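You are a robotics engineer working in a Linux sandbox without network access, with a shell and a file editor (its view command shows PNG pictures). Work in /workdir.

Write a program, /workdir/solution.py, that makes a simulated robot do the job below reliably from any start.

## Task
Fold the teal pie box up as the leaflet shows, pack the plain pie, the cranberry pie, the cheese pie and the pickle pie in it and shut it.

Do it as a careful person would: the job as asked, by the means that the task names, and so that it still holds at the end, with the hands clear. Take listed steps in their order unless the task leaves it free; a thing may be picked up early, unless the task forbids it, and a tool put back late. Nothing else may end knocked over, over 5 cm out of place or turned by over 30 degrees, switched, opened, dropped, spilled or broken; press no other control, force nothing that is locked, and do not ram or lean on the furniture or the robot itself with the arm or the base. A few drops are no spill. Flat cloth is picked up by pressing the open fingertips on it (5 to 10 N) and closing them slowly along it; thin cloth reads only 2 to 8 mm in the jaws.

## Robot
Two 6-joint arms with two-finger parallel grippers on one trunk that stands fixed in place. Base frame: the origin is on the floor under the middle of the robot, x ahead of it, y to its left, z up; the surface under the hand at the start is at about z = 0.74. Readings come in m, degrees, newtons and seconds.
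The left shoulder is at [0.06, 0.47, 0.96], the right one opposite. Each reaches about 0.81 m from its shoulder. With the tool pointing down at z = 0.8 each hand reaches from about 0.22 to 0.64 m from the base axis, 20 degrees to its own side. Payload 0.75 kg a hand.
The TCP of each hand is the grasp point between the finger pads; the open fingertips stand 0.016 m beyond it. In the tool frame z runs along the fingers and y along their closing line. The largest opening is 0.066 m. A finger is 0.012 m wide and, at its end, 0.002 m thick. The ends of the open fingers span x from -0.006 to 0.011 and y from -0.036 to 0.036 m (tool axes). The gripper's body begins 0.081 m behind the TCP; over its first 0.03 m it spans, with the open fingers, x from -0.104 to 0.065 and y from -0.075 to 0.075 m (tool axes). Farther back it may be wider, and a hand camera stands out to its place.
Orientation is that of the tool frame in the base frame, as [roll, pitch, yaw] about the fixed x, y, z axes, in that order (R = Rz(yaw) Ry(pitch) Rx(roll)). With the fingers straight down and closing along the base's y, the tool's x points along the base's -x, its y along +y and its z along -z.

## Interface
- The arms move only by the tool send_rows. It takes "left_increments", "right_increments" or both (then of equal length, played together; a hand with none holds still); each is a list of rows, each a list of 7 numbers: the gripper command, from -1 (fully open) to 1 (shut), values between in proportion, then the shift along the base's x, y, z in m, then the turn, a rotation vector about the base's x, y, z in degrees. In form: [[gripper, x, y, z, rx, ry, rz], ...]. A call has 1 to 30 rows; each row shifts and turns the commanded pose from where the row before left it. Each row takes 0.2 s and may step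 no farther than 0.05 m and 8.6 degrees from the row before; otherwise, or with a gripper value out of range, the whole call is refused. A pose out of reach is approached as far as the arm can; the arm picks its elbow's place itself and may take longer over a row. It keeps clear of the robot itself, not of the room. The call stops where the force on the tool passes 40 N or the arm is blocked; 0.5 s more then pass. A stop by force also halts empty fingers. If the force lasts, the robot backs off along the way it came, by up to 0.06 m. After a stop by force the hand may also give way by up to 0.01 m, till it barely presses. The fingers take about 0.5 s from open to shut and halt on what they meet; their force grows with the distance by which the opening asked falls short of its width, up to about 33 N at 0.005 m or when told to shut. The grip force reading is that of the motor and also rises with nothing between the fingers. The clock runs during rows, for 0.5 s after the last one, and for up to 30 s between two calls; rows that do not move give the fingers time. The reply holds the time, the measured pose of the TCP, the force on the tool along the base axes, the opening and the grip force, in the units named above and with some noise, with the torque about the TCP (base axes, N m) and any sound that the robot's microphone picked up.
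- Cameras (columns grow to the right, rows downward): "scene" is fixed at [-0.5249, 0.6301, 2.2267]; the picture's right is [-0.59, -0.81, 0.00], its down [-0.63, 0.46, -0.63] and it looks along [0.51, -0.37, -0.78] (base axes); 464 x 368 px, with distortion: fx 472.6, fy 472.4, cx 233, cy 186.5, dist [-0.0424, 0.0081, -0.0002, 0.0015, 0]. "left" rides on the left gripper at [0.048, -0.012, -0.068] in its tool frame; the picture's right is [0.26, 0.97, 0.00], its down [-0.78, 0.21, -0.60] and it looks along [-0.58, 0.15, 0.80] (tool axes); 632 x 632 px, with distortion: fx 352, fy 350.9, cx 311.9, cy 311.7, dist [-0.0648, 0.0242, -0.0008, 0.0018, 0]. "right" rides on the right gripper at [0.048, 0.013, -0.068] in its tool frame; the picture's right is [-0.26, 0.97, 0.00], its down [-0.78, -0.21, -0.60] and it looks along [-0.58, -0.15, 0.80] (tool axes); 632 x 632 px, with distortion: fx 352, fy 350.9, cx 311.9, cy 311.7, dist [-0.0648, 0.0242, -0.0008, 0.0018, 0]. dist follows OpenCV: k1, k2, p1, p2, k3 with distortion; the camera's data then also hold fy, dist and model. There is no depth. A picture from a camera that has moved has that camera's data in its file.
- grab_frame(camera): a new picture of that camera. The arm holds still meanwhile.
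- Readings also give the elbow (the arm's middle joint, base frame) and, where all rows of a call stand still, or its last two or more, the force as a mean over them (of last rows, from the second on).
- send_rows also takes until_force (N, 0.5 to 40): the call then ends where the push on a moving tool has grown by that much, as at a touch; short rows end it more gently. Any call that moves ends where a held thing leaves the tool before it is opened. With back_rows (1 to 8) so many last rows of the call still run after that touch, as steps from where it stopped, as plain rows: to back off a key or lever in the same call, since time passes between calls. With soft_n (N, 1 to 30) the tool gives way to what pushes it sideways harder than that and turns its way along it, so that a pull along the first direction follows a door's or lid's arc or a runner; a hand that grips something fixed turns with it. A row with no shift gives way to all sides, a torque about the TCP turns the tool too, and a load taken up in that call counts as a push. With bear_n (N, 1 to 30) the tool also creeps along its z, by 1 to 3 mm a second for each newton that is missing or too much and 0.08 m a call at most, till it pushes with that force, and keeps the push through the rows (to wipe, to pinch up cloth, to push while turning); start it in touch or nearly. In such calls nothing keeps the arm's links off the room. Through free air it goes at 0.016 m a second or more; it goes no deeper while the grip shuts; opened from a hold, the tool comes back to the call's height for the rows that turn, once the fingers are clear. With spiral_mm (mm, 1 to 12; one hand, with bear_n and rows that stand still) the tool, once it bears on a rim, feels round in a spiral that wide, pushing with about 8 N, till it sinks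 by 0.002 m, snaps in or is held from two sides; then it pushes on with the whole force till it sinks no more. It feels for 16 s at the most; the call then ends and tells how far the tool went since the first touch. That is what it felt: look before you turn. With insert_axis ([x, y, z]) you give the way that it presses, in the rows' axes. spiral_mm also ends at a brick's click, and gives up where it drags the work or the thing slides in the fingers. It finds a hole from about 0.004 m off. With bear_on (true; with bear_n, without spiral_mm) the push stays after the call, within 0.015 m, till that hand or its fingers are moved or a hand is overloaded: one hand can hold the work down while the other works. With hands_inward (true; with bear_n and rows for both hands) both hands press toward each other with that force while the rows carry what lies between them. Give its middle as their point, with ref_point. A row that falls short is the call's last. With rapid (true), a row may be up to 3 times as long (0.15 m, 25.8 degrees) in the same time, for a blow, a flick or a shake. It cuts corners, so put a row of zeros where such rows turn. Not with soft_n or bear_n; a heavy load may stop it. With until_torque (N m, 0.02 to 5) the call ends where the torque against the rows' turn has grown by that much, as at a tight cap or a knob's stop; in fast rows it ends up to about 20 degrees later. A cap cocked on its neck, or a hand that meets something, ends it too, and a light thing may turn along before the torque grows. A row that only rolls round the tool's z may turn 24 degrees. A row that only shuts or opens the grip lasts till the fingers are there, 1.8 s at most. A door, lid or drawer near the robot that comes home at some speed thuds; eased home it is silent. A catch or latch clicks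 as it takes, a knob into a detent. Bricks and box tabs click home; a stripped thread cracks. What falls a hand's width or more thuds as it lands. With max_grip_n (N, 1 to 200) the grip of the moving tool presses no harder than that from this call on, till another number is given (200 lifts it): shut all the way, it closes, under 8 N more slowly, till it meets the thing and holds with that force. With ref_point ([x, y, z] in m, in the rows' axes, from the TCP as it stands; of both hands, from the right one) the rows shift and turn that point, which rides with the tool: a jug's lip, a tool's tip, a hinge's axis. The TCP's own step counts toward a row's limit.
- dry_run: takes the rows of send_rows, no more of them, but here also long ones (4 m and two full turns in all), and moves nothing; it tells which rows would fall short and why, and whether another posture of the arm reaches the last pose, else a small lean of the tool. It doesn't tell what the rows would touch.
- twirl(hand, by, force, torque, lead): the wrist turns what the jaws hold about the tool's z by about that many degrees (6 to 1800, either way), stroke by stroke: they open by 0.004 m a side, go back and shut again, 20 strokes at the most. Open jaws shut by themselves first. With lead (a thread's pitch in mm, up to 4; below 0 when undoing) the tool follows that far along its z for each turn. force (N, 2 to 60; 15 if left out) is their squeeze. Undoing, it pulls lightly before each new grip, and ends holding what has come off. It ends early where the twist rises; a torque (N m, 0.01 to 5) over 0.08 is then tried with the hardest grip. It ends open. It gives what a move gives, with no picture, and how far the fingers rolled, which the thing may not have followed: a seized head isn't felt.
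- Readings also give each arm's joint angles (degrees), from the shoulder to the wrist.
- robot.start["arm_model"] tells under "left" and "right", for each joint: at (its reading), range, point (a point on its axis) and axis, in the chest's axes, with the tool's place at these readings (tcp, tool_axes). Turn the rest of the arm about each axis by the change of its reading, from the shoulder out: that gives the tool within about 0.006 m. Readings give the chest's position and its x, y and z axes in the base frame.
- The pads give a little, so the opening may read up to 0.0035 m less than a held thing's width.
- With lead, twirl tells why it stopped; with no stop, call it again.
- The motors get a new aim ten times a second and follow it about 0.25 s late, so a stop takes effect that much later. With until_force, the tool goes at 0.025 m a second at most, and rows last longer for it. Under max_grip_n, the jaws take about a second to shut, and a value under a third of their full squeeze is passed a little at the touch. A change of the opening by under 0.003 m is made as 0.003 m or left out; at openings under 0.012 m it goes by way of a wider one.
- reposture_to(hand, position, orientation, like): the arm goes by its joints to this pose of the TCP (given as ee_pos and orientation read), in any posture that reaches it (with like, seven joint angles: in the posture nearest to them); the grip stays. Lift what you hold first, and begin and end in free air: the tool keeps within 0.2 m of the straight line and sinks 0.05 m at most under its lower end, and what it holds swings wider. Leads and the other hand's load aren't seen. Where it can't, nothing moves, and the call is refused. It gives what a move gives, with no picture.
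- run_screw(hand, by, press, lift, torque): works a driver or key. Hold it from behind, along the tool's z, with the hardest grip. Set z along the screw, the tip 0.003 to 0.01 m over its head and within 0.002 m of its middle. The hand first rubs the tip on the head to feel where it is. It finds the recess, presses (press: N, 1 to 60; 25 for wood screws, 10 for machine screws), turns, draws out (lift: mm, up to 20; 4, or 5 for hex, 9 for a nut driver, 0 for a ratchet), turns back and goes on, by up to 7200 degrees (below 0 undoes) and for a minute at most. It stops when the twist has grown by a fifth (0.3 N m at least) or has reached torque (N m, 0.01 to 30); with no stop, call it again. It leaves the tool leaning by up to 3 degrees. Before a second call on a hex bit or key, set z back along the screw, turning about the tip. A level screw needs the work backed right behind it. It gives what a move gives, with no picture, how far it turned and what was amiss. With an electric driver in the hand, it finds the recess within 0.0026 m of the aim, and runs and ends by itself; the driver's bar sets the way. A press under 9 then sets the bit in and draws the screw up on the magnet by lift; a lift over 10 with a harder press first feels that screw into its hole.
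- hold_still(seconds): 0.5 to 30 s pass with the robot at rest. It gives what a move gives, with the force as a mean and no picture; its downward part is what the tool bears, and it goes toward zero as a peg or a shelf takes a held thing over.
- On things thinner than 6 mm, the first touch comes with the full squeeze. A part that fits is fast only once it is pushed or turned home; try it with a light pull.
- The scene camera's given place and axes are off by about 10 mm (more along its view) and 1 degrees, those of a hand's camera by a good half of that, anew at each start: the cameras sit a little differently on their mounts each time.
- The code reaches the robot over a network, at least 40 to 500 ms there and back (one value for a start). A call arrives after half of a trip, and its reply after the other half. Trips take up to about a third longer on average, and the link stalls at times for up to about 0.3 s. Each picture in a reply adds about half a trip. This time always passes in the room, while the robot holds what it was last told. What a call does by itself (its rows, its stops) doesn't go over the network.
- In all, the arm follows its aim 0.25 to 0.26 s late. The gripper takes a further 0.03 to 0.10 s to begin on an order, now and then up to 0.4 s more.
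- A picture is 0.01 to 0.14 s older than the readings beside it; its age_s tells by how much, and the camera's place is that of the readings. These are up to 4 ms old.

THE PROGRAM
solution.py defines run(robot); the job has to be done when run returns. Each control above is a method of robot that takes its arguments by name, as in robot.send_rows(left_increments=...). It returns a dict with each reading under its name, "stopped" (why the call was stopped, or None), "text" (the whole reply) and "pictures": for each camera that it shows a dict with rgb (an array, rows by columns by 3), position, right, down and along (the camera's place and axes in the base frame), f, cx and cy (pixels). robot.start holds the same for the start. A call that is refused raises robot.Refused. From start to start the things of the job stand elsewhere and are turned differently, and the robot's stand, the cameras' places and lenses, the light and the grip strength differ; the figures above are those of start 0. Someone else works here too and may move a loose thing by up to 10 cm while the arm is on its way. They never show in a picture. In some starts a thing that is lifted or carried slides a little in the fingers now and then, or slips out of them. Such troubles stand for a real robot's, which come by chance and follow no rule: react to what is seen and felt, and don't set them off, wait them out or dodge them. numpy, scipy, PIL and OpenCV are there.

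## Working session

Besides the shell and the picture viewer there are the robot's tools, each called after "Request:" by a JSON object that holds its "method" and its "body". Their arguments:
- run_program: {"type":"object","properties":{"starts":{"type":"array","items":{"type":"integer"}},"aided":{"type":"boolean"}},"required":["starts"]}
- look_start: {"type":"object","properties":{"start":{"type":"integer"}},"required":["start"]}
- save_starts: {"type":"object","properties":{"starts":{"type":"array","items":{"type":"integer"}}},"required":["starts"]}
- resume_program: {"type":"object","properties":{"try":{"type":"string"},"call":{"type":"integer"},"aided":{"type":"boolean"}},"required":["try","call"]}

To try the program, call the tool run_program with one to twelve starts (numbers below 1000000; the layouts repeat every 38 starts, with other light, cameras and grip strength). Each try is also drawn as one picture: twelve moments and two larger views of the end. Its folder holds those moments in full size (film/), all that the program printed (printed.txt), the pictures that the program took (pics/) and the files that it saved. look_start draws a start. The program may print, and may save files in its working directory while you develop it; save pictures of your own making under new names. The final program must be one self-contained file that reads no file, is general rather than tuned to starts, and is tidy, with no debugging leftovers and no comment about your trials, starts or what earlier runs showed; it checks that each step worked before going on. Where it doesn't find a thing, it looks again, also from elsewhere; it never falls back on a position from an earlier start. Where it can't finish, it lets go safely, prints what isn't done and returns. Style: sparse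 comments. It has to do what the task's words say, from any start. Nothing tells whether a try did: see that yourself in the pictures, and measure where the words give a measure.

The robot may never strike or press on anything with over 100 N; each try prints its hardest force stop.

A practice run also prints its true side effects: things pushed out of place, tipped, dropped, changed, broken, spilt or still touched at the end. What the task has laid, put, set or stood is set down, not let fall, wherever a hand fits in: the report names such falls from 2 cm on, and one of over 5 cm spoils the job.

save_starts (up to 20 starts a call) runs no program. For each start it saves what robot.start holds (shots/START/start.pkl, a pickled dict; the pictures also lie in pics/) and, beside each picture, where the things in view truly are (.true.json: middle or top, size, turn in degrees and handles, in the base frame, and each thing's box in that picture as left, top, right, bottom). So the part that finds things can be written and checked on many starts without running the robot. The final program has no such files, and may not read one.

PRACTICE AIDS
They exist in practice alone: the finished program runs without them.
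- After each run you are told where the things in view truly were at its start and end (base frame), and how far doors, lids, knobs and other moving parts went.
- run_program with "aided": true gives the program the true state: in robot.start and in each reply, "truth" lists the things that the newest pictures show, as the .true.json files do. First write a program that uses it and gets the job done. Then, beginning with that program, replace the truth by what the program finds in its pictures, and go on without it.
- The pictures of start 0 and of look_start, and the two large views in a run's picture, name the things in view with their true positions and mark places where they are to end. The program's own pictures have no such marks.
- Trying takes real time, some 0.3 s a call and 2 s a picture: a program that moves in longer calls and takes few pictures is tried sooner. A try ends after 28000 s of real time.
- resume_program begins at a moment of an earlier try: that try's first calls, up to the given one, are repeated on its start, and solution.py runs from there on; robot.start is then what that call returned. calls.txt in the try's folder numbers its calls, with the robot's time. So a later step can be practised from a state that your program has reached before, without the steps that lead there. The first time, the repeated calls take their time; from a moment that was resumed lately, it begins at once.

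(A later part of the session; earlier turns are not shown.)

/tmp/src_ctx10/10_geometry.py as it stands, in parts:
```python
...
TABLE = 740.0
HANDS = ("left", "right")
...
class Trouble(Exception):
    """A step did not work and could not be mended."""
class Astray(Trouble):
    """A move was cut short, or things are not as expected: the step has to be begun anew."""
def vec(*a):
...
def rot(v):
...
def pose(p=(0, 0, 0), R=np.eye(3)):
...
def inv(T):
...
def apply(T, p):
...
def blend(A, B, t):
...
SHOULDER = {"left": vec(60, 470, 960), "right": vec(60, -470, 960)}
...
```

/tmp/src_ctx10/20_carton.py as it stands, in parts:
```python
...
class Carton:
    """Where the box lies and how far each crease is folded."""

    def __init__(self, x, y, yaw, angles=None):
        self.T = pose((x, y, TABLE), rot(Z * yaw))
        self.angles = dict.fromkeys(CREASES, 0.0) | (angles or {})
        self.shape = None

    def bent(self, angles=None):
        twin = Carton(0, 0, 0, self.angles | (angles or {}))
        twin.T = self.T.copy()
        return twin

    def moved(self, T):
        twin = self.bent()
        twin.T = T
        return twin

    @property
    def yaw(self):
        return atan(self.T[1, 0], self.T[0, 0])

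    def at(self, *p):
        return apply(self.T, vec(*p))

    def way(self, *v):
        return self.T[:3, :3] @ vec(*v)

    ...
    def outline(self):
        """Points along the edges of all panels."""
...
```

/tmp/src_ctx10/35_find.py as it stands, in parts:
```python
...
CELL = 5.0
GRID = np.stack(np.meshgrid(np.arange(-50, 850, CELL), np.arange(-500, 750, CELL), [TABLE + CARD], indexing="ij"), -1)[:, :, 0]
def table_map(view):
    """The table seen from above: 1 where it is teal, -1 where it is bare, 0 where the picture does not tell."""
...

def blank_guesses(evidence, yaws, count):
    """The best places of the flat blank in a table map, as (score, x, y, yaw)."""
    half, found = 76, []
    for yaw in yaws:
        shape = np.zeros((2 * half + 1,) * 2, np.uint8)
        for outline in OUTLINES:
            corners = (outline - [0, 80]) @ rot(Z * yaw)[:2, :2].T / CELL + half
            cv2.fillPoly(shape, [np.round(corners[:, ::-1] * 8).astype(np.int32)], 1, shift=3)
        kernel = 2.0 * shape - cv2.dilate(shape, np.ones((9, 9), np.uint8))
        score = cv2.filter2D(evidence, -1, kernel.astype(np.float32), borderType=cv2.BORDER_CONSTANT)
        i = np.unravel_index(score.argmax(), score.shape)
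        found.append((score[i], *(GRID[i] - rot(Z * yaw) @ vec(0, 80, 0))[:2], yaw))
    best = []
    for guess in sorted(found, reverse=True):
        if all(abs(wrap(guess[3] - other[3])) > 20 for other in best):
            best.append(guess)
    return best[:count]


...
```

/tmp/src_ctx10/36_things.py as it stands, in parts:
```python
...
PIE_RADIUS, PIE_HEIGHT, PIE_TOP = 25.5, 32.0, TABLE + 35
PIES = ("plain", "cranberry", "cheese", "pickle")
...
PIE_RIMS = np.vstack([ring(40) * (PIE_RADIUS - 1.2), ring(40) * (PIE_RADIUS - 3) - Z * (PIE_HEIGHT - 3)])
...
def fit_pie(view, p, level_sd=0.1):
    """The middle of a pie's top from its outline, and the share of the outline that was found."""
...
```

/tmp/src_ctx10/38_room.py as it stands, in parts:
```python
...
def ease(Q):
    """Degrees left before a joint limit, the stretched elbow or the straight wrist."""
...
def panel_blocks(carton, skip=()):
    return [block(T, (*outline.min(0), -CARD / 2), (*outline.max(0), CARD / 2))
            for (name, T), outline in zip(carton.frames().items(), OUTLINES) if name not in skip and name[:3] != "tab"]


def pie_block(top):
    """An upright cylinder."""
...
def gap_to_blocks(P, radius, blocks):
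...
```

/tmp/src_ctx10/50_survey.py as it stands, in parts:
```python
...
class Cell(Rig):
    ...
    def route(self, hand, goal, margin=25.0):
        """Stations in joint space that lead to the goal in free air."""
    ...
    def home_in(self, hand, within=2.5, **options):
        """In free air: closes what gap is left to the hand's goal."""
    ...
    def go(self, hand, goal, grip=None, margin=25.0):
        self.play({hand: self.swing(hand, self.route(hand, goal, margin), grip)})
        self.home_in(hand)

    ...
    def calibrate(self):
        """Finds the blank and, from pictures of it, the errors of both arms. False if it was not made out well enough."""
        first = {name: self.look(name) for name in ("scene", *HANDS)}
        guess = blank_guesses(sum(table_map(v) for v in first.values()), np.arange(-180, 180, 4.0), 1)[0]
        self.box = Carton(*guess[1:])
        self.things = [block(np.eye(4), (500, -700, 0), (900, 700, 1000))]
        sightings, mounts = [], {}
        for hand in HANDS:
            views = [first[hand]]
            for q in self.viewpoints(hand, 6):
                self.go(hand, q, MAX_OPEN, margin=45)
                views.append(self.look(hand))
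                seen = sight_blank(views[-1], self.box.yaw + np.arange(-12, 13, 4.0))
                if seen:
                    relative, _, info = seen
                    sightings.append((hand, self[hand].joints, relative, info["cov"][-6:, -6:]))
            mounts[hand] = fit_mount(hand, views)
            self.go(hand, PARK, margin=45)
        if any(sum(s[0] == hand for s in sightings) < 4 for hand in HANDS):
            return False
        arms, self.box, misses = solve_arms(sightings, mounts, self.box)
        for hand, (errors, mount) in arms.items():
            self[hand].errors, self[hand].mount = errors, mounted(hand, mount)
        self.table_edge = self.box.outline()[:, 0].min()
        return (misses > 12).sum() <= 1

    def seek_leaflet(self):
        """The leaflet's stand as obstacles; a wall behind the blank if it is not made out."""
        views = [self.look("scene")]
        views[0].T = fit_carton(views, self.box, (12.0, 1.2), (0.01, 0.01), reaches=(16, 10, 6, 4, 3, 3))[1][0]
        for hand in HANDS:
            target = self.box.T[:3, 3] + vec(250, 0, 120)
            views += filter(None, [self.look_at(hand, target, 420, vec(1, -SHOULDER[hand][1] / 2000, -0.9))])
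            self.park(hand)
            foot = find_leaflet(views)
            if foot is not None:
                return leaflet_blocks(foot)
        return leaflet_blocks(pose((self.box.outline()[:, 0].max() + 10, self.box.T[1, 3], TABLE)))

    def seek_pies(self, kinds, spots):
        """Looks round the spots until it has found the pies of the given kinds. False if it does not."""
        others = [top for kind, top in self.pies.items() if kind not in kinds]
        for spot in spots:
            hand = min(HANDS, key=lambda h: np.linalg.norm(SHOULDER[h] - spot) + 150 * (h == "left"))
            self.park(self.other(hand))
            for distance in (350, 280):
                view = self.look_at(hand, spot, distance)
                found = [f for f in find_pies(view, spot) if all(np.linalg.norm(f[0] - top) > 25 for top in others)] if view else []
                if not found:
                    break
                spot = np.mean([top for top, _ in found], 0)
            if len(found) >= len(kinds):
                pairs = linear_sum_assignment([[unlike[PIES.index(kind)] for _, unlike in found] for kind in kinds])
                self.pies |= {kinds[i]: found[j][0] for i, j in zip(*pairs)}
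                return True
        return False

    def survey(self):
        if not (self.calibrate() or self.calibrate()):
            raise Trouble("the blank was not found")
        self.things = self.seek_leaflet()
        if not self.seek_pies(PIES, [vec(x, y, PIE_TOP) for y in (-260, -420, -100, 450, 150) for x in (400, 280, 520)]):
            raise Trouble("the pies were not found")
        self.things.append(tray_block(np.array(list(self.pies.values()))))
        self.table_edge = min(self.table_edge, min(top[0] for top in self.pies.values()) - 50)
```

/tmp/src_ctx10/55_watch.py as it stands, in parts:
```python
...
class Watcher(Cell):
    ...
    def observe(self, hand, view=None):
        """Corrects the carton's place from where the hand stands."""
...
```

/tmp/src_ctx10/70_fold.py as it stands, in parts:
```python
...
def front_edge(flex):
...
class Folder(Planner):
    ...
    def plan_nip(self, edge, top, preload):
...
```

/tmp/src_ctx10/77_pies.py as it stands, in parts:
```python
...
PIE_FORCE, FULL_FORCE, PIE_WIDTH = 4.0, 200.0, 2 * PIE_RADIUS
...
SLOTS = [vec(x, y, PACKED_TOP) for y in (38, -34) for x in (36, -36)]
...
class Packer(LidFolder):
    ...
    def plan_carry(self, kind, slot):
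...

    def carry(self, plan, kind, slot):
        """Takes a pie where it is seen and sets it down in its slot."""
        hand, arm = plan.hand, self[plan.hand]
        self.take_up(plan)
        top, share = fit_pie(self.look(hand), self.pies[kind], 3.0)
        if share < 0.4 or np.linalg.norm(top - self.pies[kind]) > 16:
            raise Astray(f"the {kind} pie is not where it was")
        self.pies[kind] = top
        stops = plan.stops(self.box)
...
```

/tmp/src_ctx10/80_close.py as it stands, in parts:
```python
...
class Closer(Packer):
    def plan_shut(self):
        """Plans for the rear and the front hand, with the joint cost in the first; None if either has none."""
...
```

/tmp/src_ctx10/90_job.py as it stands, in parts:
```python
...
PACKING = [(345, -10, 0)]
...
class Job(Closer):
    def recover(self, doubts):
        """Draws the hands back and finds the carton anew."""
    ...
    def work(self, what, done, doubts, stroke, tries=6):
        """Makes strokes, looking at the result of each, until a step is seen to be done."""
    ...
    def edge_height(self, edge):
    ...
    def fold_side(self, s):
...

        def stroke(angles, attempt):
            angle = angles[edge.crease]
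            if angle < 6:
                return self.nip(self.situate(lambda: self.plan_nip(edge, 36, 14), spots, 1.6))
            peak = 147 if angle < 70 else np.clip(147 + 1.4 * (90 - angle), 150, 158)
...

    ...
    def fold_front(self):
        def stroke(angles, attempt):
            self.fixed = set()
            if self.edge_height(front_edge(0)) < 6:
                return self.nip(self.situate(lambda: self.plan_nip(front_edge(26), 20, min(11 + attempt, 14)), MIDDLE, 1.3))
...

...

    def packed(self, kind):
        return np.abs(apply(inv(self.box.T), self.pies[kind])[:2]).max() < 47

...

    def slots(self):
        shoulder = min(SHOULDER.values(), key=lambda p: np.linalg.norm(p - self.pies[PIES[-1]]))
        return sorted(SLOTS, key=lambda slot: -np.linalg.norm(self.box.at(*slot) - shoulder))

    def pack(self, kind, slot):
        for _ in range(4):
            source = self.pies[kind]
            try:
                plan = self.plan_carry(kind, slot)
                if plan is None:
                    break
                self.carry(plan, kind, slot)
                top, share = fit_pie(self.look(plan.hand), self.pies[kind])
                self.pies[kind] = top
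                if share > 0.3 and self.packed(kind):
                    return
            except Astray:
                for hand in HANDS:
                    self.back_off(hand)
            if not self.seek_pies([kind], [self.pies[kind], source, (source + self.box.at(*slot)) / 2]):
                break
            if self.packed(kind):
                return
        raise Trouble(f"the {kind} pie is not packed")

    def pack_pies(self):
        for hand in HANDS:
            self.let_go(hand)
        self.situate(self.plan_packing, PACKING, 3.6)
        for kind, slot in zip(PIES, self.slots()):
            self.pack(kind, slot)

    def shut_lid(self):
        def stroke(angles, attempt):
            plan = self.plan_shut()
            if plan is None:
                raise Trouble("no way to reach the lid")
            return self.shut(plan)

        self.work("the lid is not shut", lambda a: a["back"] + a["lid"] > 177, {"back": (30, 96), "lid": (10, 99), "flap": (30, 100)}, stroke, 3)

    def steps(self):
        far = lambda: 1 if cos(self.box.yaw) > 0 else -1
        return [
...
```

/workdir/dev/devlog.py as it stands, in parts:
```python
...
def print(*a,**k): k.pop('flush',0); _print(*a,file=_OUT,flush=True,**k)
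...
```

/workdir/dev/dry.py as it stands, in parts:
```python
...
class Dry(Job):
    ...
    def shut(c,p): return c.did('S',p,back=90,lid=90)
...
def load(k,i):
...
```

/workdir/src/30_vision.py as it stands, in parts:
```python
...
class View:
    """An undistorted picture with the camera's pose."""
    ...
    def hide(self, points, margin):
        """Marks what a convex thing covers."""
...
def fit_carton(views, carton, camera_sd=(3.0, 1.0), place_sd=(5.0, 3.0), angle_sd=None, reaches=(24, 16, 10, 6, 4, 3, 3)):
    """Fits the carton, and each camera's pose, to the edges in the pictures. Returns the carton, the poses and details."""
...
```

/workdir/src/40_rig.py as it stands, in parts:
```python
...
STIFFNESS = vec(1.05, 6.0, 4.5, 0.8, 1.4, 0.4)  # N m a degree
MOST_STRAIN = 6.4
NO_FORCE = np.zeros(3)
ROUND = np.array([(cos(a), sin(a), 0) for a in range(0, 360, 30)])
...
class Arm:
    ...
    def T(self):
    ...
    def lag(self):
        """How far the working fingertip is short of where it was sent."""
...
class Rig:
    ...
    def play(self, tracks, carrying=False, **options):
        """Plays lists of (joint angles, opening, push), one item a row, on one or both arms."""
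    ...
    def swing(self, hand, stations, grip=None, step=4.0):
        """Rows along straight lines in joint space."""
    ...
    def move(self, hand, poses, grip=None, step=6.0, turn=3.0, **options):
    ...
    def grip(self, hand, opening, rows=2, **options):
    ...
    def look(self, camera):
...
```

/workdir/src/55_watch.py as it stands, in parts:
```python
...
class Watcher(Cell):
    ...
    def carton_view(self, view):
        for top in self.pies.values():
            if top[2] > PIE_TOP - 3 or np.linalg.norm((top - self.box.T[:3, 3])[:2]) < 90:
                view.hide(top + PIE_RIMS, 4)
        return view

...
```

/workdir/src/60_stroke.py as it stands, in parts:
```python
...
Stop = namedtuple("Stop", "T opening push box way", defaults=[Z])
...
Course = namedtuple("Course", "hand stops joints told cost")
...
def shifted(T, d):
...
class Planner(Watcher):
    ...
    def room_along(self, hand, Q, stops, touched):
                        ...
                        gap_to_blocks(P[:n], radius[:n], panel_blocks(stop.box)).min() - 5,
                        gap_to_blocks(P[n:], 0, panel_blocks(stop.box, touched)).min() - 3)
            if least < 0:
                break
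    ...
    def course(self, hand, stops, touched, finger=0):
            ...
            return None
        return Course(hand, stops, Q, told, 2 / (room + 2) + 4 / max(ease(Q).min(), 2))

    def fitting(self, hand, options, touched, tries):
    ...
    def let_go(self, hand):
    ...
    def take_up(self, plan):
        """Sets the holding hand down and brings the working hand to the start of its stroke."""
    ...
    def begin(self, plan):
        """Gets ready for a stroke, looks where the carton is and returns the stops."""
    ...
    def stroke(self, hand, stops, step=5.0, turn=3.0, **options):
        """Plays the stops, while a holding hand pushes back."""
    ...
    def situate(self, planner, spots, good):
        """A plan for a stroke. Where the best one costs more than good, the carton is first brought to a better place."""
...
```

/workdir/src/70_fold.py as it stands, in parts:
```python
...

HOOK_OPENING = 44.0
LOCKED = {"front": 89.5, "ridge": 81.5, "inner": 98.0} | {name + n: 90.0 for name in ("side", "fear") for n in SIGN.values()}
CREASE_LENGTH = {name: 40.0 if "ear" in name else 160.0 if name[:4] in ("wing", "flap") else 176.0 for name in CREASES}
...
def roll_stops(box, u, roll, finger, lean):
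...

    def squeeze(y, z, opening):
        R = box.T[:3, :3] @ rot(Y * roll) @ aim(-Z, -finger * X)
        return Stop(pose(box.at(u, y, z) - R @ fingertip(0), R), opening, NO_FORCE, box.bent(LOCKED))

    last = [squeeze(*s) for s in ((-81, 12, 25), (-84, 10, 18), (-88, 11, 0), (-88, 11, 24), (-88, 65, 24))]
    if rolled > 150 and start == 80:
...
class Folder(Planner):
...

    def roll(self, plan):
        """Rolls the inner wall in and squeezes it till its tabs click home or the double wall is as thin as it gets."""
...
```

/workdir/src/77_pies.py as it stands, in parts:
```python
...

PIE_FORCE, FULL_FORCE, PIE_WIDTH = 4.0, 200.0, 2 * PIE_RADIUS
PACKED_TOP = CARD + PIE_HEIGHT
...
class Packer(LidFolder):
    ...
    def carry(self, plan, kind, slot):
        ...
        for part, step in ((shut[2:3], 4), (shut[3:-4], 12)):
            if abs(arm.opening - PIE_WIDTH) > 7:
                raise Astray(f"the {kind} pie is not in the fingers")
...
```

View /workdir/view/m.png

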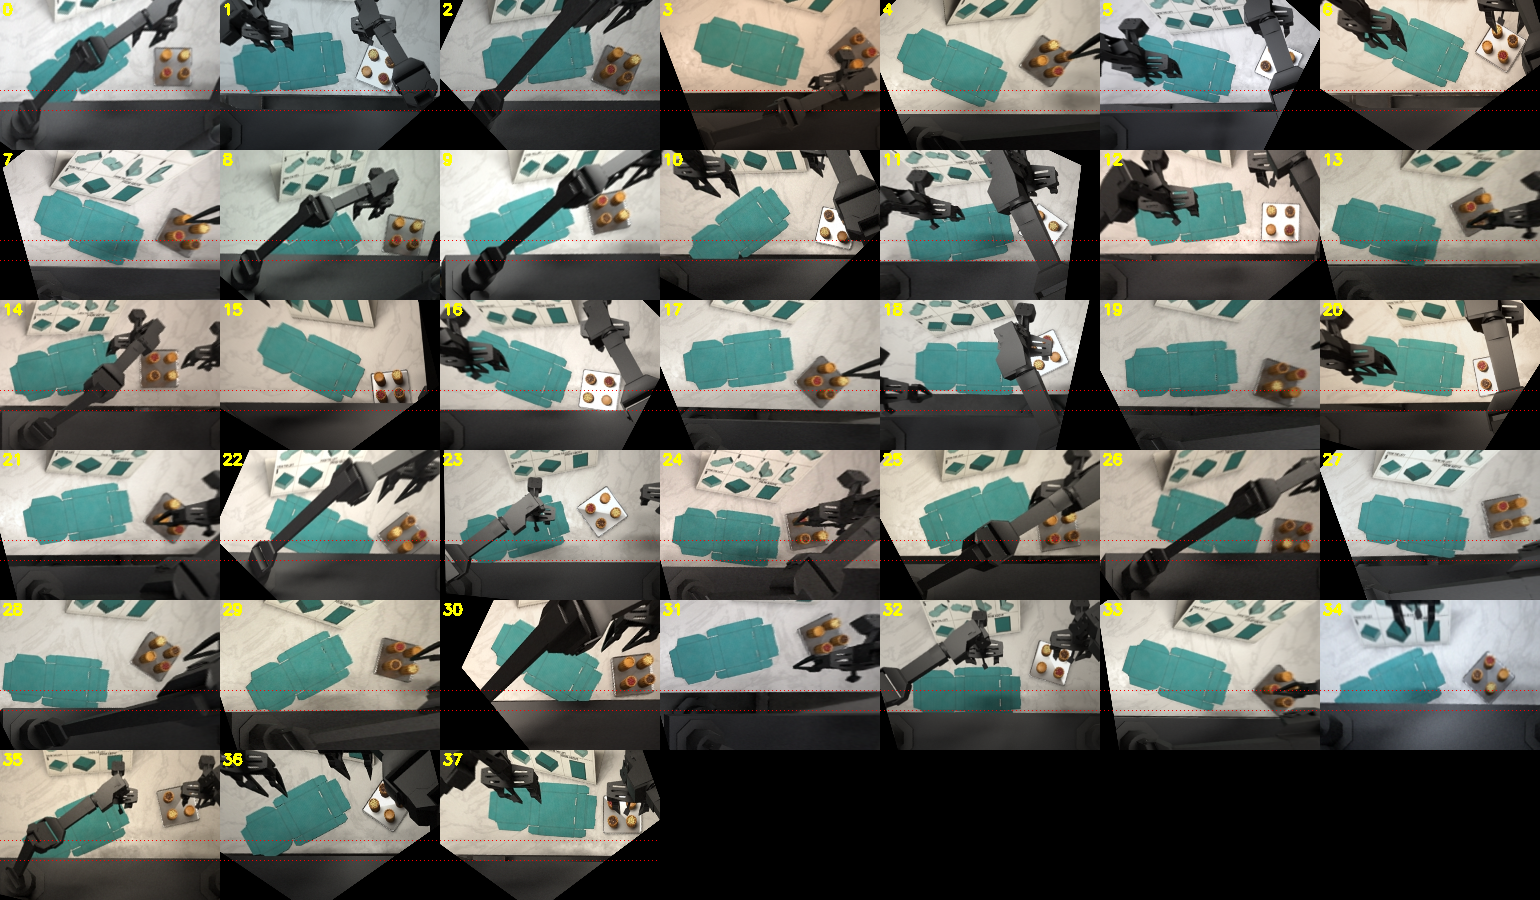

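```bash
cd /workdir && cat src/36_things.py | sed -n 1,134p | grep -n "def \|^[A-Z]" ; python3 - <<'EOF'
def sub(p,a,b,n=1):
    s=open('src/'+p).read(); assert s.count(a)>=1,(p,a); open('src/'+p,'w').write(s.replace(a,b) if n==0 else s.replace(a,b,n))
# cargo
sub('20_carton.py','''    """Where the box lies and how far each crease is folded."""''','''    """Where the box lies, how far each crease is folded and where in it the pies stand."""''')
sub('20_carton.py','''        self.shape = None

''','''        self.shape, self.cargo = None, ()

''')
sub('20_carton.py','''        twin.T = self.T.copy()
''','''        twin.T, twin.cargo = self.T.copy(), self.cargo
''')
sub('20_carton.py','''    @property
    def yaw''','''    def holding(self, top):
        twin = self.bent()
        twin.cargo += (top,)
        return twin

    @property
    def yaw''')
sub('38_room.py','''if name not in skip and name[:3] != "tab"]
''','''if name not in skip and name[:3] != "tab"] + \\
        [pie_block(carton.at(*top)) for top in carton.cargo]
''')
sub('55_watch.py','''        for top in self.pies.values():
            if top[2] > PIE_TOP - 3 or np.linalg.norm((top - self.box.T[:3, 3])[:2]) < 90:
                view.hide(top + PIE_RIMS, 4)
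''','''        for top in [*self.pies.values(), *(self.box.at(*top) for top in self.box.cargo if self.box.angles["lid"] < 60)]:
            view.hide(top + PIE_RIMS, 4)
''')
sub('50_survey.py','''        others = [top for kind, top in self.pies.items() if kind not in kinds]
''','''        others = [top for kind, top in self.pies.items() if kind not in kinds] + [self.box.at(*top) for top in self.box.cargo]
''')
# table edge
sub('35_find.py','''def blank_guesses(''','''def near_edge(view):
    """The least x at which a picture shows the table."""
    seen = (table_map(view)[:, 50:170] != 0).mean(1)
    near = GRID[:, 0, 0] < 380
    return GRID[near & (seen < 0.4 * seen.max()), 0, 0].max(initial=0) + 2 * CELL


def blank_guesses(''')
sub('50_survey.py','''        self.table_edge = self.box.outline()[:, 0].min()
        return''','''        return''')
sub('50_survey.py','''    def seek_leaflet(self):
        """The leaflet's stand as obstacles; a wall behind the blank if it is not made out."""
        views = [self.look("scene")]
        views[0].T = fit_carton(views, self.box, (12.0, 1.2), (0.01, 0.01), reaches=(16, 10, 6, 4, 3, 3))[1][0]
''','''    def seek_leaflet(self, views):
        """The leaflet's stand as obstacles; a wall behind the blank if it is not made out."""
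''')
sub('50_survey.py','''        self.things = self.seek_leaflet()
''','''        scene = self.look("scene")
        scene.T = fit_carton([scene], self.box, (12.0, 1.2), (0.01, 0.01), reaches=(16, 10, 6, 4, 3, 3))[1][0]
        self.table_edge = min(near_edge(scene), self.box.outline()[:, 0].min())
        self.things = self.seek_leaflet([scene])
''')
sub('50_survey.py','''        self.table_edge = min(self.table_edge, min(top[0] for top in self.pies.values()) - 50)
''','')
sub('60_stroke.py','''                        gap_to_blocks(P[n:], 0, panel_blocks(stop.box, touched)).min() - 3)
''','''                        gap_to_blocks(P[n:], 0, panel_blocks(stop.box, touched)).min() - 3,
                        P[P[:, 2] < TABLE + 1.5, 0].min(initial=np.inf) - self.table_edge)
''')
sub('60_stroke.py','''        return Course(hand, stops, Q, told, 2 / (room + 2) + 4 / max(ease(Q).min(), 2))
''','''        twist = max(abs(np.cross(s.T[:3, 3] - SHOULDER[hand], s.push)[2]) for s in stops) / 1000 / STIFFNESS[0] / MOST_STRAIN
        return Course(hand, stops, Q, told, 2 / (room + 2) + 4 / max(ease(Q).min(), 2) + 3 * max(twist - 0.85, 0))
''')
# lock
sub('70_fold.py','''    def squeeze(y, z, opening):
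        R = box.T[:3, :3] @ rot(Y * roll)''','''    def squeeze(y, z, opening, wring=0):
        R = box.T[:3, :3] @ rot(-X * wring) @ rot(Y * roll)''')
sub('70_fold.py','''(-88, 11, 0), (-88, 11, 24)''','''(-88, 11, 0), (-88, 11, 0, 12), (-88, 11, 24)''')
s=open('src/70_fold.py').read(); a=s.index('    def roll(self, plan)')
s=s[:a]+'''    def latch(self, hand, upright, wrung):
        """Squeezes the double wall thin, then wrings it, which drives the tabs down into their slots."""
        arm, self.heard = self[hand], ""
        for cycle in range(3):
            start = upright._replace(T=blend(upright.T, wrung.T, -0.35 * (cycle > 0)))
            for squeeze in range(4):
                if squeeze == 0 or arm.opening > 9.5:
                    again = [start._replace(opening=arm.opening + 4)] * 3 * (cycle + squeeze > 0)
                    self.stroke(hand, again + [start] * 8, max_grip_n=FULL_FORCE)
            if self.heard.count("click") < 2:
                self.stroke(hand, [start] * 6 + [start._replace(T=blend(start.T, wrung.T, t)) for t in np.linspace(0, 1, 16)] + [wrung] * 4,
                            max_grip_n=WRING_FORCE)
            if self.heard.count("click") >= 2:
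                break
        return "click" in self.heard

    def roll(self, plan):
        """Rolls the inner wall in and squeezes it till its tabs click home."""
        stops, arm = self.begin(plan), self[plan.hand]
        self.stroke(plan.hand, stops[:2])
        for stop in stops[2:-4]:
            self.stroke(plan.hand, [stop], step=3)
            if arm.lag[2] < (-7 if stop.push.any() else -13):
                self.stroke(plan.hand, [Stop(shifted(arm.T, self.box.way(0, -y, z)), 46, NO_FORCE, None)
                                        for y, z in ((0, 0), (10, 25), (30, 55))])
                return plan.hand
        clicked = self.latch(plan.hand, *stops[-4:-2])
        self.stroke(plan.hand, stops[-2:-1] * 4 + stops[-1:], max_grip_n=FULL_FORCE)
        self.box, self.fixed = stops[-1].box, {"ridge", "inner"} if clicked else set()
        return plan.hand
'''
s=s.replace('HOOK_OPENING = 44.0\n','HOOK_OPENING, WRING_FORCE, FULL_FORCE = 44.0, 14.0, 200.0\n').replace('"ridge": 81.5, "inner": 98.0','"ridge": 80.0, "inner": 99.0')
open('src/70_fold.py','w').write(s)
sub('77_pies.py','PIE_FORCE, FULL_FORCE, PIE_WIDTH = 4.0, 200.0, 2 * PIE_RADIUS','PIE_FORCE, PIE_WIDTH = 4.0, 2 * PIE_RADIUS')
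sub('77_pies.py','if abs(arm.opening - PIE_WIDTH) > 7:','if not PIE_WIDTH - 15 < arm.opening < PIE_WIDTH + 4:')
EOF
cat > /tmp/te.py <<'EOF'
exec(open('/workdir/dev/lib.py').read())
print([(s,int(near_edge(View(pickle.load(open(f'/workdir/shots/{s}/start.pkl','rb'))['pictures']['scene'])))) for s in range(38)])
EOF
python3 /tmp/te.py
```

```text
3:LEAFLET_LEAN = 29.5
5:DRAWINGS = np.array([(154, 224, 43, 18), (54, 234, 40, 16), (-46, 234, 40, 16), (-149, 234, 43, 16), (153, 148, 41, 19), (54, 147, 42, 16),
7:PIE_RADIUS, PIE_HEIGHT, PIE_TOP = 25.5, 32.0, TABLE + 35
8:PIES = ("plain", "cranberry", "cheese", "pickle")
9:TOPPINGS = np.array([(0.3, -0.45, 0.2), (0.85, 0.0, -0.5), (0.12, -0.45, 0.25), (0.3, -0.22, -0.65)])  # log r/g, log b/g, log brightness
12:def ring(count):
17:def shown(view, P):
24:def pick(image, u):
28:def spread(places, points):
35:def find_leaflet(views):
40:    def scores(places):
57:def leaflet_blocks(T):
61:def tray_block(tops):
70:def warmth(view):
74:PIE_RIMS = np.vstack([ring(40) * (PIE_RADIUS - 1.2), ring(40) * (PIE_RADIUS - 3) - Z * (PIE_HEIGHT - 3)])
77:def pie_outline(view, p):
87:def fit_pie(view, p, level_sd=0.1):
107:def topping(view, p):
114:def sample3(image, u):
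118:def find_pies(view, around, reach=230.0, level=PIE_TOP):
[(0, 250), (1, 280), (2, 250), (3, 295), (4, 190), (5, 245), (6, 295), (7, 170), (8, 225), (9, 235), (10, 235), (11, 200), (12, 235), (13, 185), (14, 225), (15, 240), (16, 205), (17, 210), (18, 285), (19, 220), (20, 245), (21, 235), (22, 240), (23, 195), (24, 175), (25, 230), (26, 240), (27, 230), (28, 220), (29, 205), (30, 250), (31, 295), (32, 195), (33, 175), (34, 220), (35, 215), (36, 240), (37, 230)]
```

```bash
cd /workdir && python3 - <<'EOF'
def sub(p,a,b,n=1):
    s=open('src/'+p).read(); assert s.count(a)>=1,(p,a); open('src/'+p,'w').write(s.replace(a,b,n))
sub('50_survey.py','self.play({hand: self.swing(hand, self.route(hand, goal, margin), grip)})','self.play({hand: self.swing(hand, self.route(hand, goal, margin), grip)}, max_grip_n=FULL_FORCE)')
sub('40_rig.py','NO_FORCE = np.zeros(3)','NO_FORCE, FULL_FORCE = np.zeros(3), 200.0')
sub('70_fold.py','HOOK_OPENING, WRING_FORCE, FULL_FORCE = 44.0, 14.0, 200.0','HOOK_OPENING, WRING_FORCE = 44.0, 14.0')
s=open('src/77_pies.py').read(); a=s.index('    def carry(self')
s=s[:a]+'''    def has_pie(self, hand):
        return self[hand].grip == 0 and PIE_WIDTH - 15 < self[hand].opening < PIE_WIDTH + 4

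    def set_down(self, hand, down):
        self.move(hand, [shifted(down, Z * 14)], step=5, carrying=True)
        self.home_in(hand, 1.5, carrying=True)
        self.move(hand, [down], step=2.5, carrying=True)
        self.grip(hand, PIE_WIDTH + 9, 3)
        self.move(hand, [shifted(down, Z * z) for z in (30, 70)], step=5)

    def carry(self, plan, kind, slot):
        """Takes a pie where it is seen and sets it down in its slot, or puts it back if the way there is cut short."""
        hand, arm = plan.hand, self[plan.hand]
        self.take_up(plan)
        top, share = fit_pie(self.look(hand), self.pies[kind], 3.0)
        if share < 0.4 or np.linalg.norm(top - self.pies[kind]) > 16:
            raise Astray(f"the {kind} pie is not where it was")
        self.pies[kind] = top
        way = [stop.T for stop in plan.stops(self.box)]
        self.move(hand, [shifted(way[1], Z * 28)], step=5)
        self.home_in(hand, 1.5)
        self.move(hand, way[1:2], step=4)
        self.grip(hand, 0, 8, max_grip_n=PIE_FORCE)
        taken, held = arm.T, apply(inv(arm.T), top)
        try:
            for part, step in ((way[2:3], 4), (way[3:-4], 12), ([], 0)):
                if not self.has_pie(hand):
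                    raise Astray(f"the {kind} pie is not in the fingers")
                if part:
                    self.move(hand, part, step=step, turn=4, carrying=True)
            view = self.look(hand)
            top, share = fit_pie(view, apply(arm.T, held), 4.0)
            self.pies[kind] = top if share > 0.3 else apply(arm.T, held)
            self.observe(hand, view)
            turn = way[-3][:3, :3]
            self.set_down(hand, pose(self.box.at(*slot) - turn @ apply(inv(arm.T), self.pies[kind]), turn))
            self.pies[kind] = self.box.at(*slot)
        except Astray:
            if self.has_pie(hand):
                self.move(hand, [shifted(T, Z * (way[3] - T)[2, 3]) for T in (arm.T, taken)], step=10, carrying=True)
                self.set_down(hand, taken)
                self.pies[kind] = apply(taken, held)
            else:
                self.pies[kind] = vec(*apply(arm.T, held)[:2], PIE_TOP)
            raise
'''
open('src/77_pies.py','w').write(s)
s=open('src/90_job.py').read(); a=s.index('    def packed(self'); b=s.index('    def steps(self')
s=s[:a]+'''    def slots(self):
        shoulder = min(SHOULDER.values(), key=lambda p: np.linalg.norm(p - self.pies[PIES[-1]]))
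        return sorted(SLOTS, key=lambda slot: -np.linalg.norm(self.box.at(*slot) - shoulder))

    def stow(self, kind):
        self.box = self.box.holding(apply(inv(self.box.T), self.pies.pop(kind)))

    def plan_packing(self):
        """The dearest of the plans for the pies and for the lid after them; None if one of them has none."""
        box, pies, plans = self.box, dict(self.pies), [self.plan_shut()]
        for kind, slot in zip(PIES, self.slots()):
            if plans[-1]:
                plans.append(self.plan_carry(kind, slot))
                self.pies[kind] = self.box.at(*slot)
                self.stow(kind)
        self.box, self.pies = box, pies
        return plans[-1] and max(plans, key=lambda plan: plan.cost)

    def pack(self, kind, slot):
        def miss():
            return np.linalg.norm((self.pies[kind] - self.box.at(*slot))[:2])

        for _ in range(6):
            source = self.pies[kind]
            try:
                plan = self.situate(lambda: self.plan_carry(kind, slot), PACKING, np.inf)
                self.carry(plan, kind, slot)
                self.pies[kind], share = fit_pie(self.look(plan.hand), self.pies[kind])
                if share > 0.3 and miss() < 12:
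                    return self.stow(kind)
            except Astray:
                self.recover({})
            if not self.seek_pies([kind], [self.pies[kind], source, (source + self.box.at(*slot)) / 2]):
                break
            if miss() < 12:
                return self.stow(kind)
        raise Trouble(f"the {kind} pie is not packed")

    def pack_pies(self):
        for hand in HANDS:
            self.let_go(hand)
        self.situate(self.plan_packing, PACKING, 3.6)
        for kind, slot in zip(PIES, self.slots()):
            self.pack(kind, slot)

    def shut_lid(self):
        self.work("the lid is not shut", lambda a: a["back"] + a["lid"] > 177, {"back": (21, 96), "lid": (0, 99), "flap": (-9, 100)},
                  lambda *_: self.shut(self.situate(self.plan_shut, PACKING, 1.5)), 3)

'''+s[b:]
s=s.replace("self.plan_nip(edge, 36, 14), spots, 1.6)","self.plan_nip(edge, 36, min(16 + attempt / 2, 18)), spots, 1.6)")
s=s.replace('''            self.fixed = set()
            if self.edge_height(front_edge(0))''','''            if self.edge_height(front_edge(0))''')
s=s.replace('''        def stroke(angles, attempt):
            if self.edge_height(front_edge(0)) < 6:''','''        def stroke(angles, attempt):
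            self.fixed = set()
            if self.edge_height(front_edge(0)) < 6:''')
open('src/90_job.py','w').write(s)
EOF
cat dev/dry.py dev/exp/full.py
```

```text
"""dry.py LAYOUTS... : plans the whole job without a robot (env FROM=step resumes the cached state)"""
exec(open('/workdir/dev/lib.py').read())
import time
LAY=pickle.load(open('/workdir/dev/layouts.pkl','rb'))
class R: start=pickle.load(open(f'/workdir/shots/27/start.pkl','rb')); Refused=Exception
class Dry(Job):
    def survey(c):
        b,l,t=LAY[c.k]; c.box=Carton(*b); c.things=leaflet_blocks(pose((l[0],l[1],TABLE),rot(Z*l[2])))
        tops=[vec(t[0],t[1],PIE_TOP)+rot(Z*(t[2]+a))@vec(62,0,0) for a in (45,135,225,315)]
        c.pies=dict(zip(PIES,tops)); c.things.append(tray_block(np.array(tops))); c.table_edge=min(c.box.outline()[:,0].min(),min(p[0] for p in tops)-50)
        for h in HANDS: c[h].aimed=PARK.copy()
    def did(c,tag,plan,**ang):
        c.out.append(f'{tag}{plan.cost:.1f}{plan.hand[0]}'); c.box=c.box.bent(ang); return plan.hand
    def inspect(c,*a): pass
    back_off=park=let_go=inspect
    def recover(c,d): raise Trouble('no plan')
    def nip(c,p):
        s=p.stops(c.box)[-1].box.angles; k=max(CREASES,key=lambda n:s[n]-c.box.angles[n])
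        return c.did('n',p,**({k:11} if 'side' in k else dict(front=3,ridge=18) if k in('front','ridge','inner') else dict(lid=11)))
    def hook(c,p,sec):
        s=p.stops(c.box)[-1].box.angles; k=max(CREASES,key=lambda n:s[n]-c.box.angles[n])
        return c.did('h',p,**({k:90,'fear'+k[-1]:-40,'bear'+k[-1]:-40} if 'side' in k else dict(front=48,ridge=27,inner=2)))
    def sweep(c,p,sec):
        s=p.stops(c.box)[-1].box.angles; k=max(CREASES,key=lambda n:s[n]-c.box.angles[n]); return c.did('e',p,**{k:80})
    def roll(c,p): c.fixed={'ridge','inner'}; return c.did('R',p,**LOCKED)
    def play_plan(c,p,peak=0,sec=0):
        b=p.stops(c.box)[-1].box; s=b.angles
        if peak==0: c.box=b; c.out.append(f'[{p.hand[0]}>{b.T[0,3]:.0f},{b.T[1,3]:.0f},{b.yaw:.0f}]'); return p.hand
        if sec==30: return c.did('U',p,back=43,lid=16)
        k=max(CREASES,key=lambda n:s[n]-c.box.angles[n]); return c.did('c' if sec==10 else 'b',p,**{k:96 if sec==10 else 58 if k=='flap' else 70})
    def pack(c,kind,slot):
        p=c.plan_carry(kind,slot)
        if p is None: raise Trouble('no carry')
        c.did('p',p); c.pies[kind]=c.box.at(*slot)
    def shut(c,p): return c.did('S',p,back=90,lid=90)
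def make(k):
    c=Dry(R()); c.k=k; c.out=[]; return c
def load(k,i):
    c=make(k); T,a,c.pies,c.things,c.table_edge,c.fixed=pickle.load(open(f'/tmp/dry_{k}_{i}.pkl','rb')); c.box=Carton(0,0,0,a); c.box.T=T
    for h in HANDS: c[h].aimed=PARK.copy()
    return c
if __name__=='__main__':
    first,last=int(os.environ.get('FROM',0)),int(os.environ.get('TO',99))
    for k in map(int,sys.argv[1:]):
        if first and not os.path.exists(f'/tmp/dry_{k}_{first-1}.pkl'): continue
        c=load(k,first-1) if first else make(k); t=time.time()
        for i,(name,step) in list(enumerate(c.steps()))[first:last+1]:
            try: step()
            except Trouble as e: c.out.append(f'FAIL {i} {e}'); break
            pickle.dump((c.box.T,c.box.angles,c.pies,c.things,c.table_edge,c.fixed),open(f'/tmp/dry_{k}_{i}.pkl','wb'))
        print(k,np.round(LAY[k][0]).astype(int),' '.join(c.out),f'{time.time()-t:.0f}s',flush=True)
def run(robot): job(robot)
```

```bash
cd /workdir && ls src dev dev/exp && wc -l src/*.py && cat dev/dry.py && cat dev/build.py
```

```text
dev:
an1.py
an10.py
an11.py
an2.py
an3.py
an4.py
an5.py
an6.py
an7.py
an8.py
an9.py
ang.py
blank_avg.png
build.py
calib_outline.py
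calls.py
cases.py
cmd.py
devlog.py
dry.py
exp
f.py
feas.py
fing.py
fing2.py
fric.py
geom.py
gr.py
grips.py
jn.py
layouts.pkl
leaf.py
leaflet.py
lib.py
maxoff.py
mont.py
nips.py
off.py
overview.py
p.py
p.sh
pnp_6.pkl
rect0.py
showfeas.py
t_find.py
truepose.npy
vcase.py
vis.py

dev/exp:
calib.py
close54.py
e1.py
e2.py
e3.py
e4.py
e5.py
fric.py
full.py
guard.py
lock.py
lock2.py
look.py
mu.py
util.py

src:
10_geometry.py
20_carton.py
30_vision.py
35_find.py
36_things.py
38_room.py
40_rig.py
50_survey.py
55_watch.py
60_stroke.py
70_fold.py
75_lid.py
77_pies.py
80_close.py
90_job.py
   156 src/10_geometry.py
   124 src/20_carton.py
   204 src/30_vision.py
   111 src/35_find.py
   134 src/36_things.py
   110 src/38_room.py
   265 src/40_rig.py
   215 src/50_survey.py
    62 src/55_watch.py
   391 src/60_stroke.py
   272 src/70_fold.py
    75 src/75_lid.py
   101 src/77_pies.py
    93 src/80_close.py
   178 src/90_job.py
  2491 total
"""dry.py LAYOUTS... : plans the whole job without a robot (env FROM=step resumes the cached state)"""
exec(open('/workdir/dev/lib.py').read())
import time
LAY=pickle.load(open('/workdir/dev/layouts.pkl','rb'))
class R: start=pickle.load(open(f'/workdir/shots/27/start.pkl','rb')); Refused=Exception
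class Dry(Job):
    def survey(c):
        b,l,t=LAY[c.k]; c.box=Carton(*b); c.things=leaflet_blocks(pose((l[0],l[1],TABLE),rot(Z*l[2])))
        tops=[vec(t[0],t[1],PIE_TOP)+rot(Z*(t[2]+a))@vec(62,0,0) for a in (45,135,225,315)]
        c.pies=dict(zip(PIES,tops)); c.things.append(tray_block(np.array(tops))); c.table_edge=min(c.box.outline()[:,0].min(),min(p[0] for p in tops)-50)
        for h in HANDS: c[h].aimed=PARK.copy()
    def did(c,tag,plan,**ang):
        c.out.append(f'{tag}{plan.cost:.1f}{plan.hand[0]}'); c.box=c.box.bent(ang); return plan.hand
    def inspect(c,*a): pass
    back_off=park=let_go=inspect
    def recover(c,d): raise Trouble('no plan')
    def nip(c,p):
        s=p.stops(c.box)[-1].box.angles; k=max(CREASES,key=lambda n:s[n]-c.box.angles[n])
        return c.did('n',p,**({k:11} if 'side' in k else dict(front=3,ridge=18) if k in('front','ridge','inner') else dict(lid=11)))
    def hook(c,p,sec):
        s=p.stops(c.box)[-1].box.angles; k=max(CREASES,key=lambda n:s[n]-c.box.angles[n])
        return c.did('h',p,**({k:90,'fear'+k[-1]:-40,'bear'+k[-1]:-40} if 'side' in k else dict(front=48,ridge=27,inner=2)))
    def sweep(c,p,sec):
        s=p.stops(c.box)[-1].box.angles; k=max(CREASES,key=lambda n:s[n]-c.box.angles[n]); return c.did('e',p,**{k:80})
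    def roll(c,p): c.fixed={'ridge','inner'}; return c.did('R',p,**LOCKED)
    def play_plan(c,p,peak=0,sec=0):
        b=p.stops(c.box)[-1].box; s=b.angles
        if peak==0: c.box=b; c.out.append(f'[{p.hand[0]}>{b.T[0,3]:.0f},{b.T[1,3]:.0f},{b.yaw:.0f}]'); return p.hand
        if sec==30: return c.did('U',p,back=43,lid=16)
        k=max(CREASES,key=lambda n:s[n]-c.box.angles[n]); return c.did('c' if sec==10 else 'b',p,**{k:96 if sec==10 else 58 if k=='flap' else 70})
    def pack(c,kind,slot):
        p=c.plan_carry(kind,slot)
        if p is None: raise Trouble('no carry')
        c.did('p',p); c.pies[kind]=c.box.at(*slot)
    def shut(c,p): return c.did('S',p,back=90,lid=90)
def make(k):
    c=Dry(R()); c.k=k; c.out=[]; return c
def load(k,i):
    c=make(k); T,a,c.pies,c.things,c.table_edge,c.fixed=pickle.load(open(f'/tmp/dry_{k}_{i}.pkl','rb')); c.box=Carton(0,0,0,a); c.box.T=T
    for h in HANDS: c[h].aimed=PARK.copy()
    return c
if __name__=='__main__':
    first,last=int(os.environ.get('FROM',0)),int(os.environ.get('TO',99))
    for k in map(int,sys.argv[1:]):
        if first and not os.path.exists(f'/tmp/dry_{k}_{first-1}.pkl'): continue
        c=load(k,first-1) if first else make(k); t=time.time()
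        for i,(name,step) in list(enumerate(c.steps()))[first:last+1]:
            try: step()
            except Trouble as e: c.out.append(f'FAIL {i} {e}'); break
            pickle.dump((c.box.T,c.box.angles,c.pies,c.things,c.table_edge,c.fixed),open(f'/tmp/dry_{k}_{i}.pkl','wb'))
        print(k,np.round(LAY[k][0]).astype(int),' '.join(c.out),f'{time.time()-t:.0f}s',flush=True)
"""build.py [EXP [RUN:CKPT]]"""
import sys, glob, base64, pickle
parts=[open(f).read() for f in sorted(glob.glob('/workdir/src/*.py'))]
if len(sys.argv)>1:
    res=''
    if len(sys.argv)>2:
        r,name=sys.argv[2].split(':'); f=glob.glob(f'/workdir/runs/{r if "_" in r else "%03d_*"%int(r)}')[0]
        if name.isdigit():
            L=open(f+'/log.pkl','rb')
            while (e:=pickle.load(L))['n']!=int(name): pass
            b=e['note']['state']
        else: b=open(f+f'/ck_{name}.pkl','rb').read()
        res=base64.b64encode(b).decode()
        print('resume',f,'call',pickle.loads(b)['n'])
    parts.append(f'RESUME="{res}"\n'+open('/workdir/dev/devlog.py').read()); parts.append(open('/workdir/dev/exp/util.py').read()); parts.append(open(f'/workdir/dev/exp/{sys.argv[1]}.py').read())
open('/workdir/solution.py','w').write('\n\n'.join(p.rstrip('\n')+'\n' for p in parts))
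compile(open('/workdir/solution.py').read(),'solution.py','exec')
```

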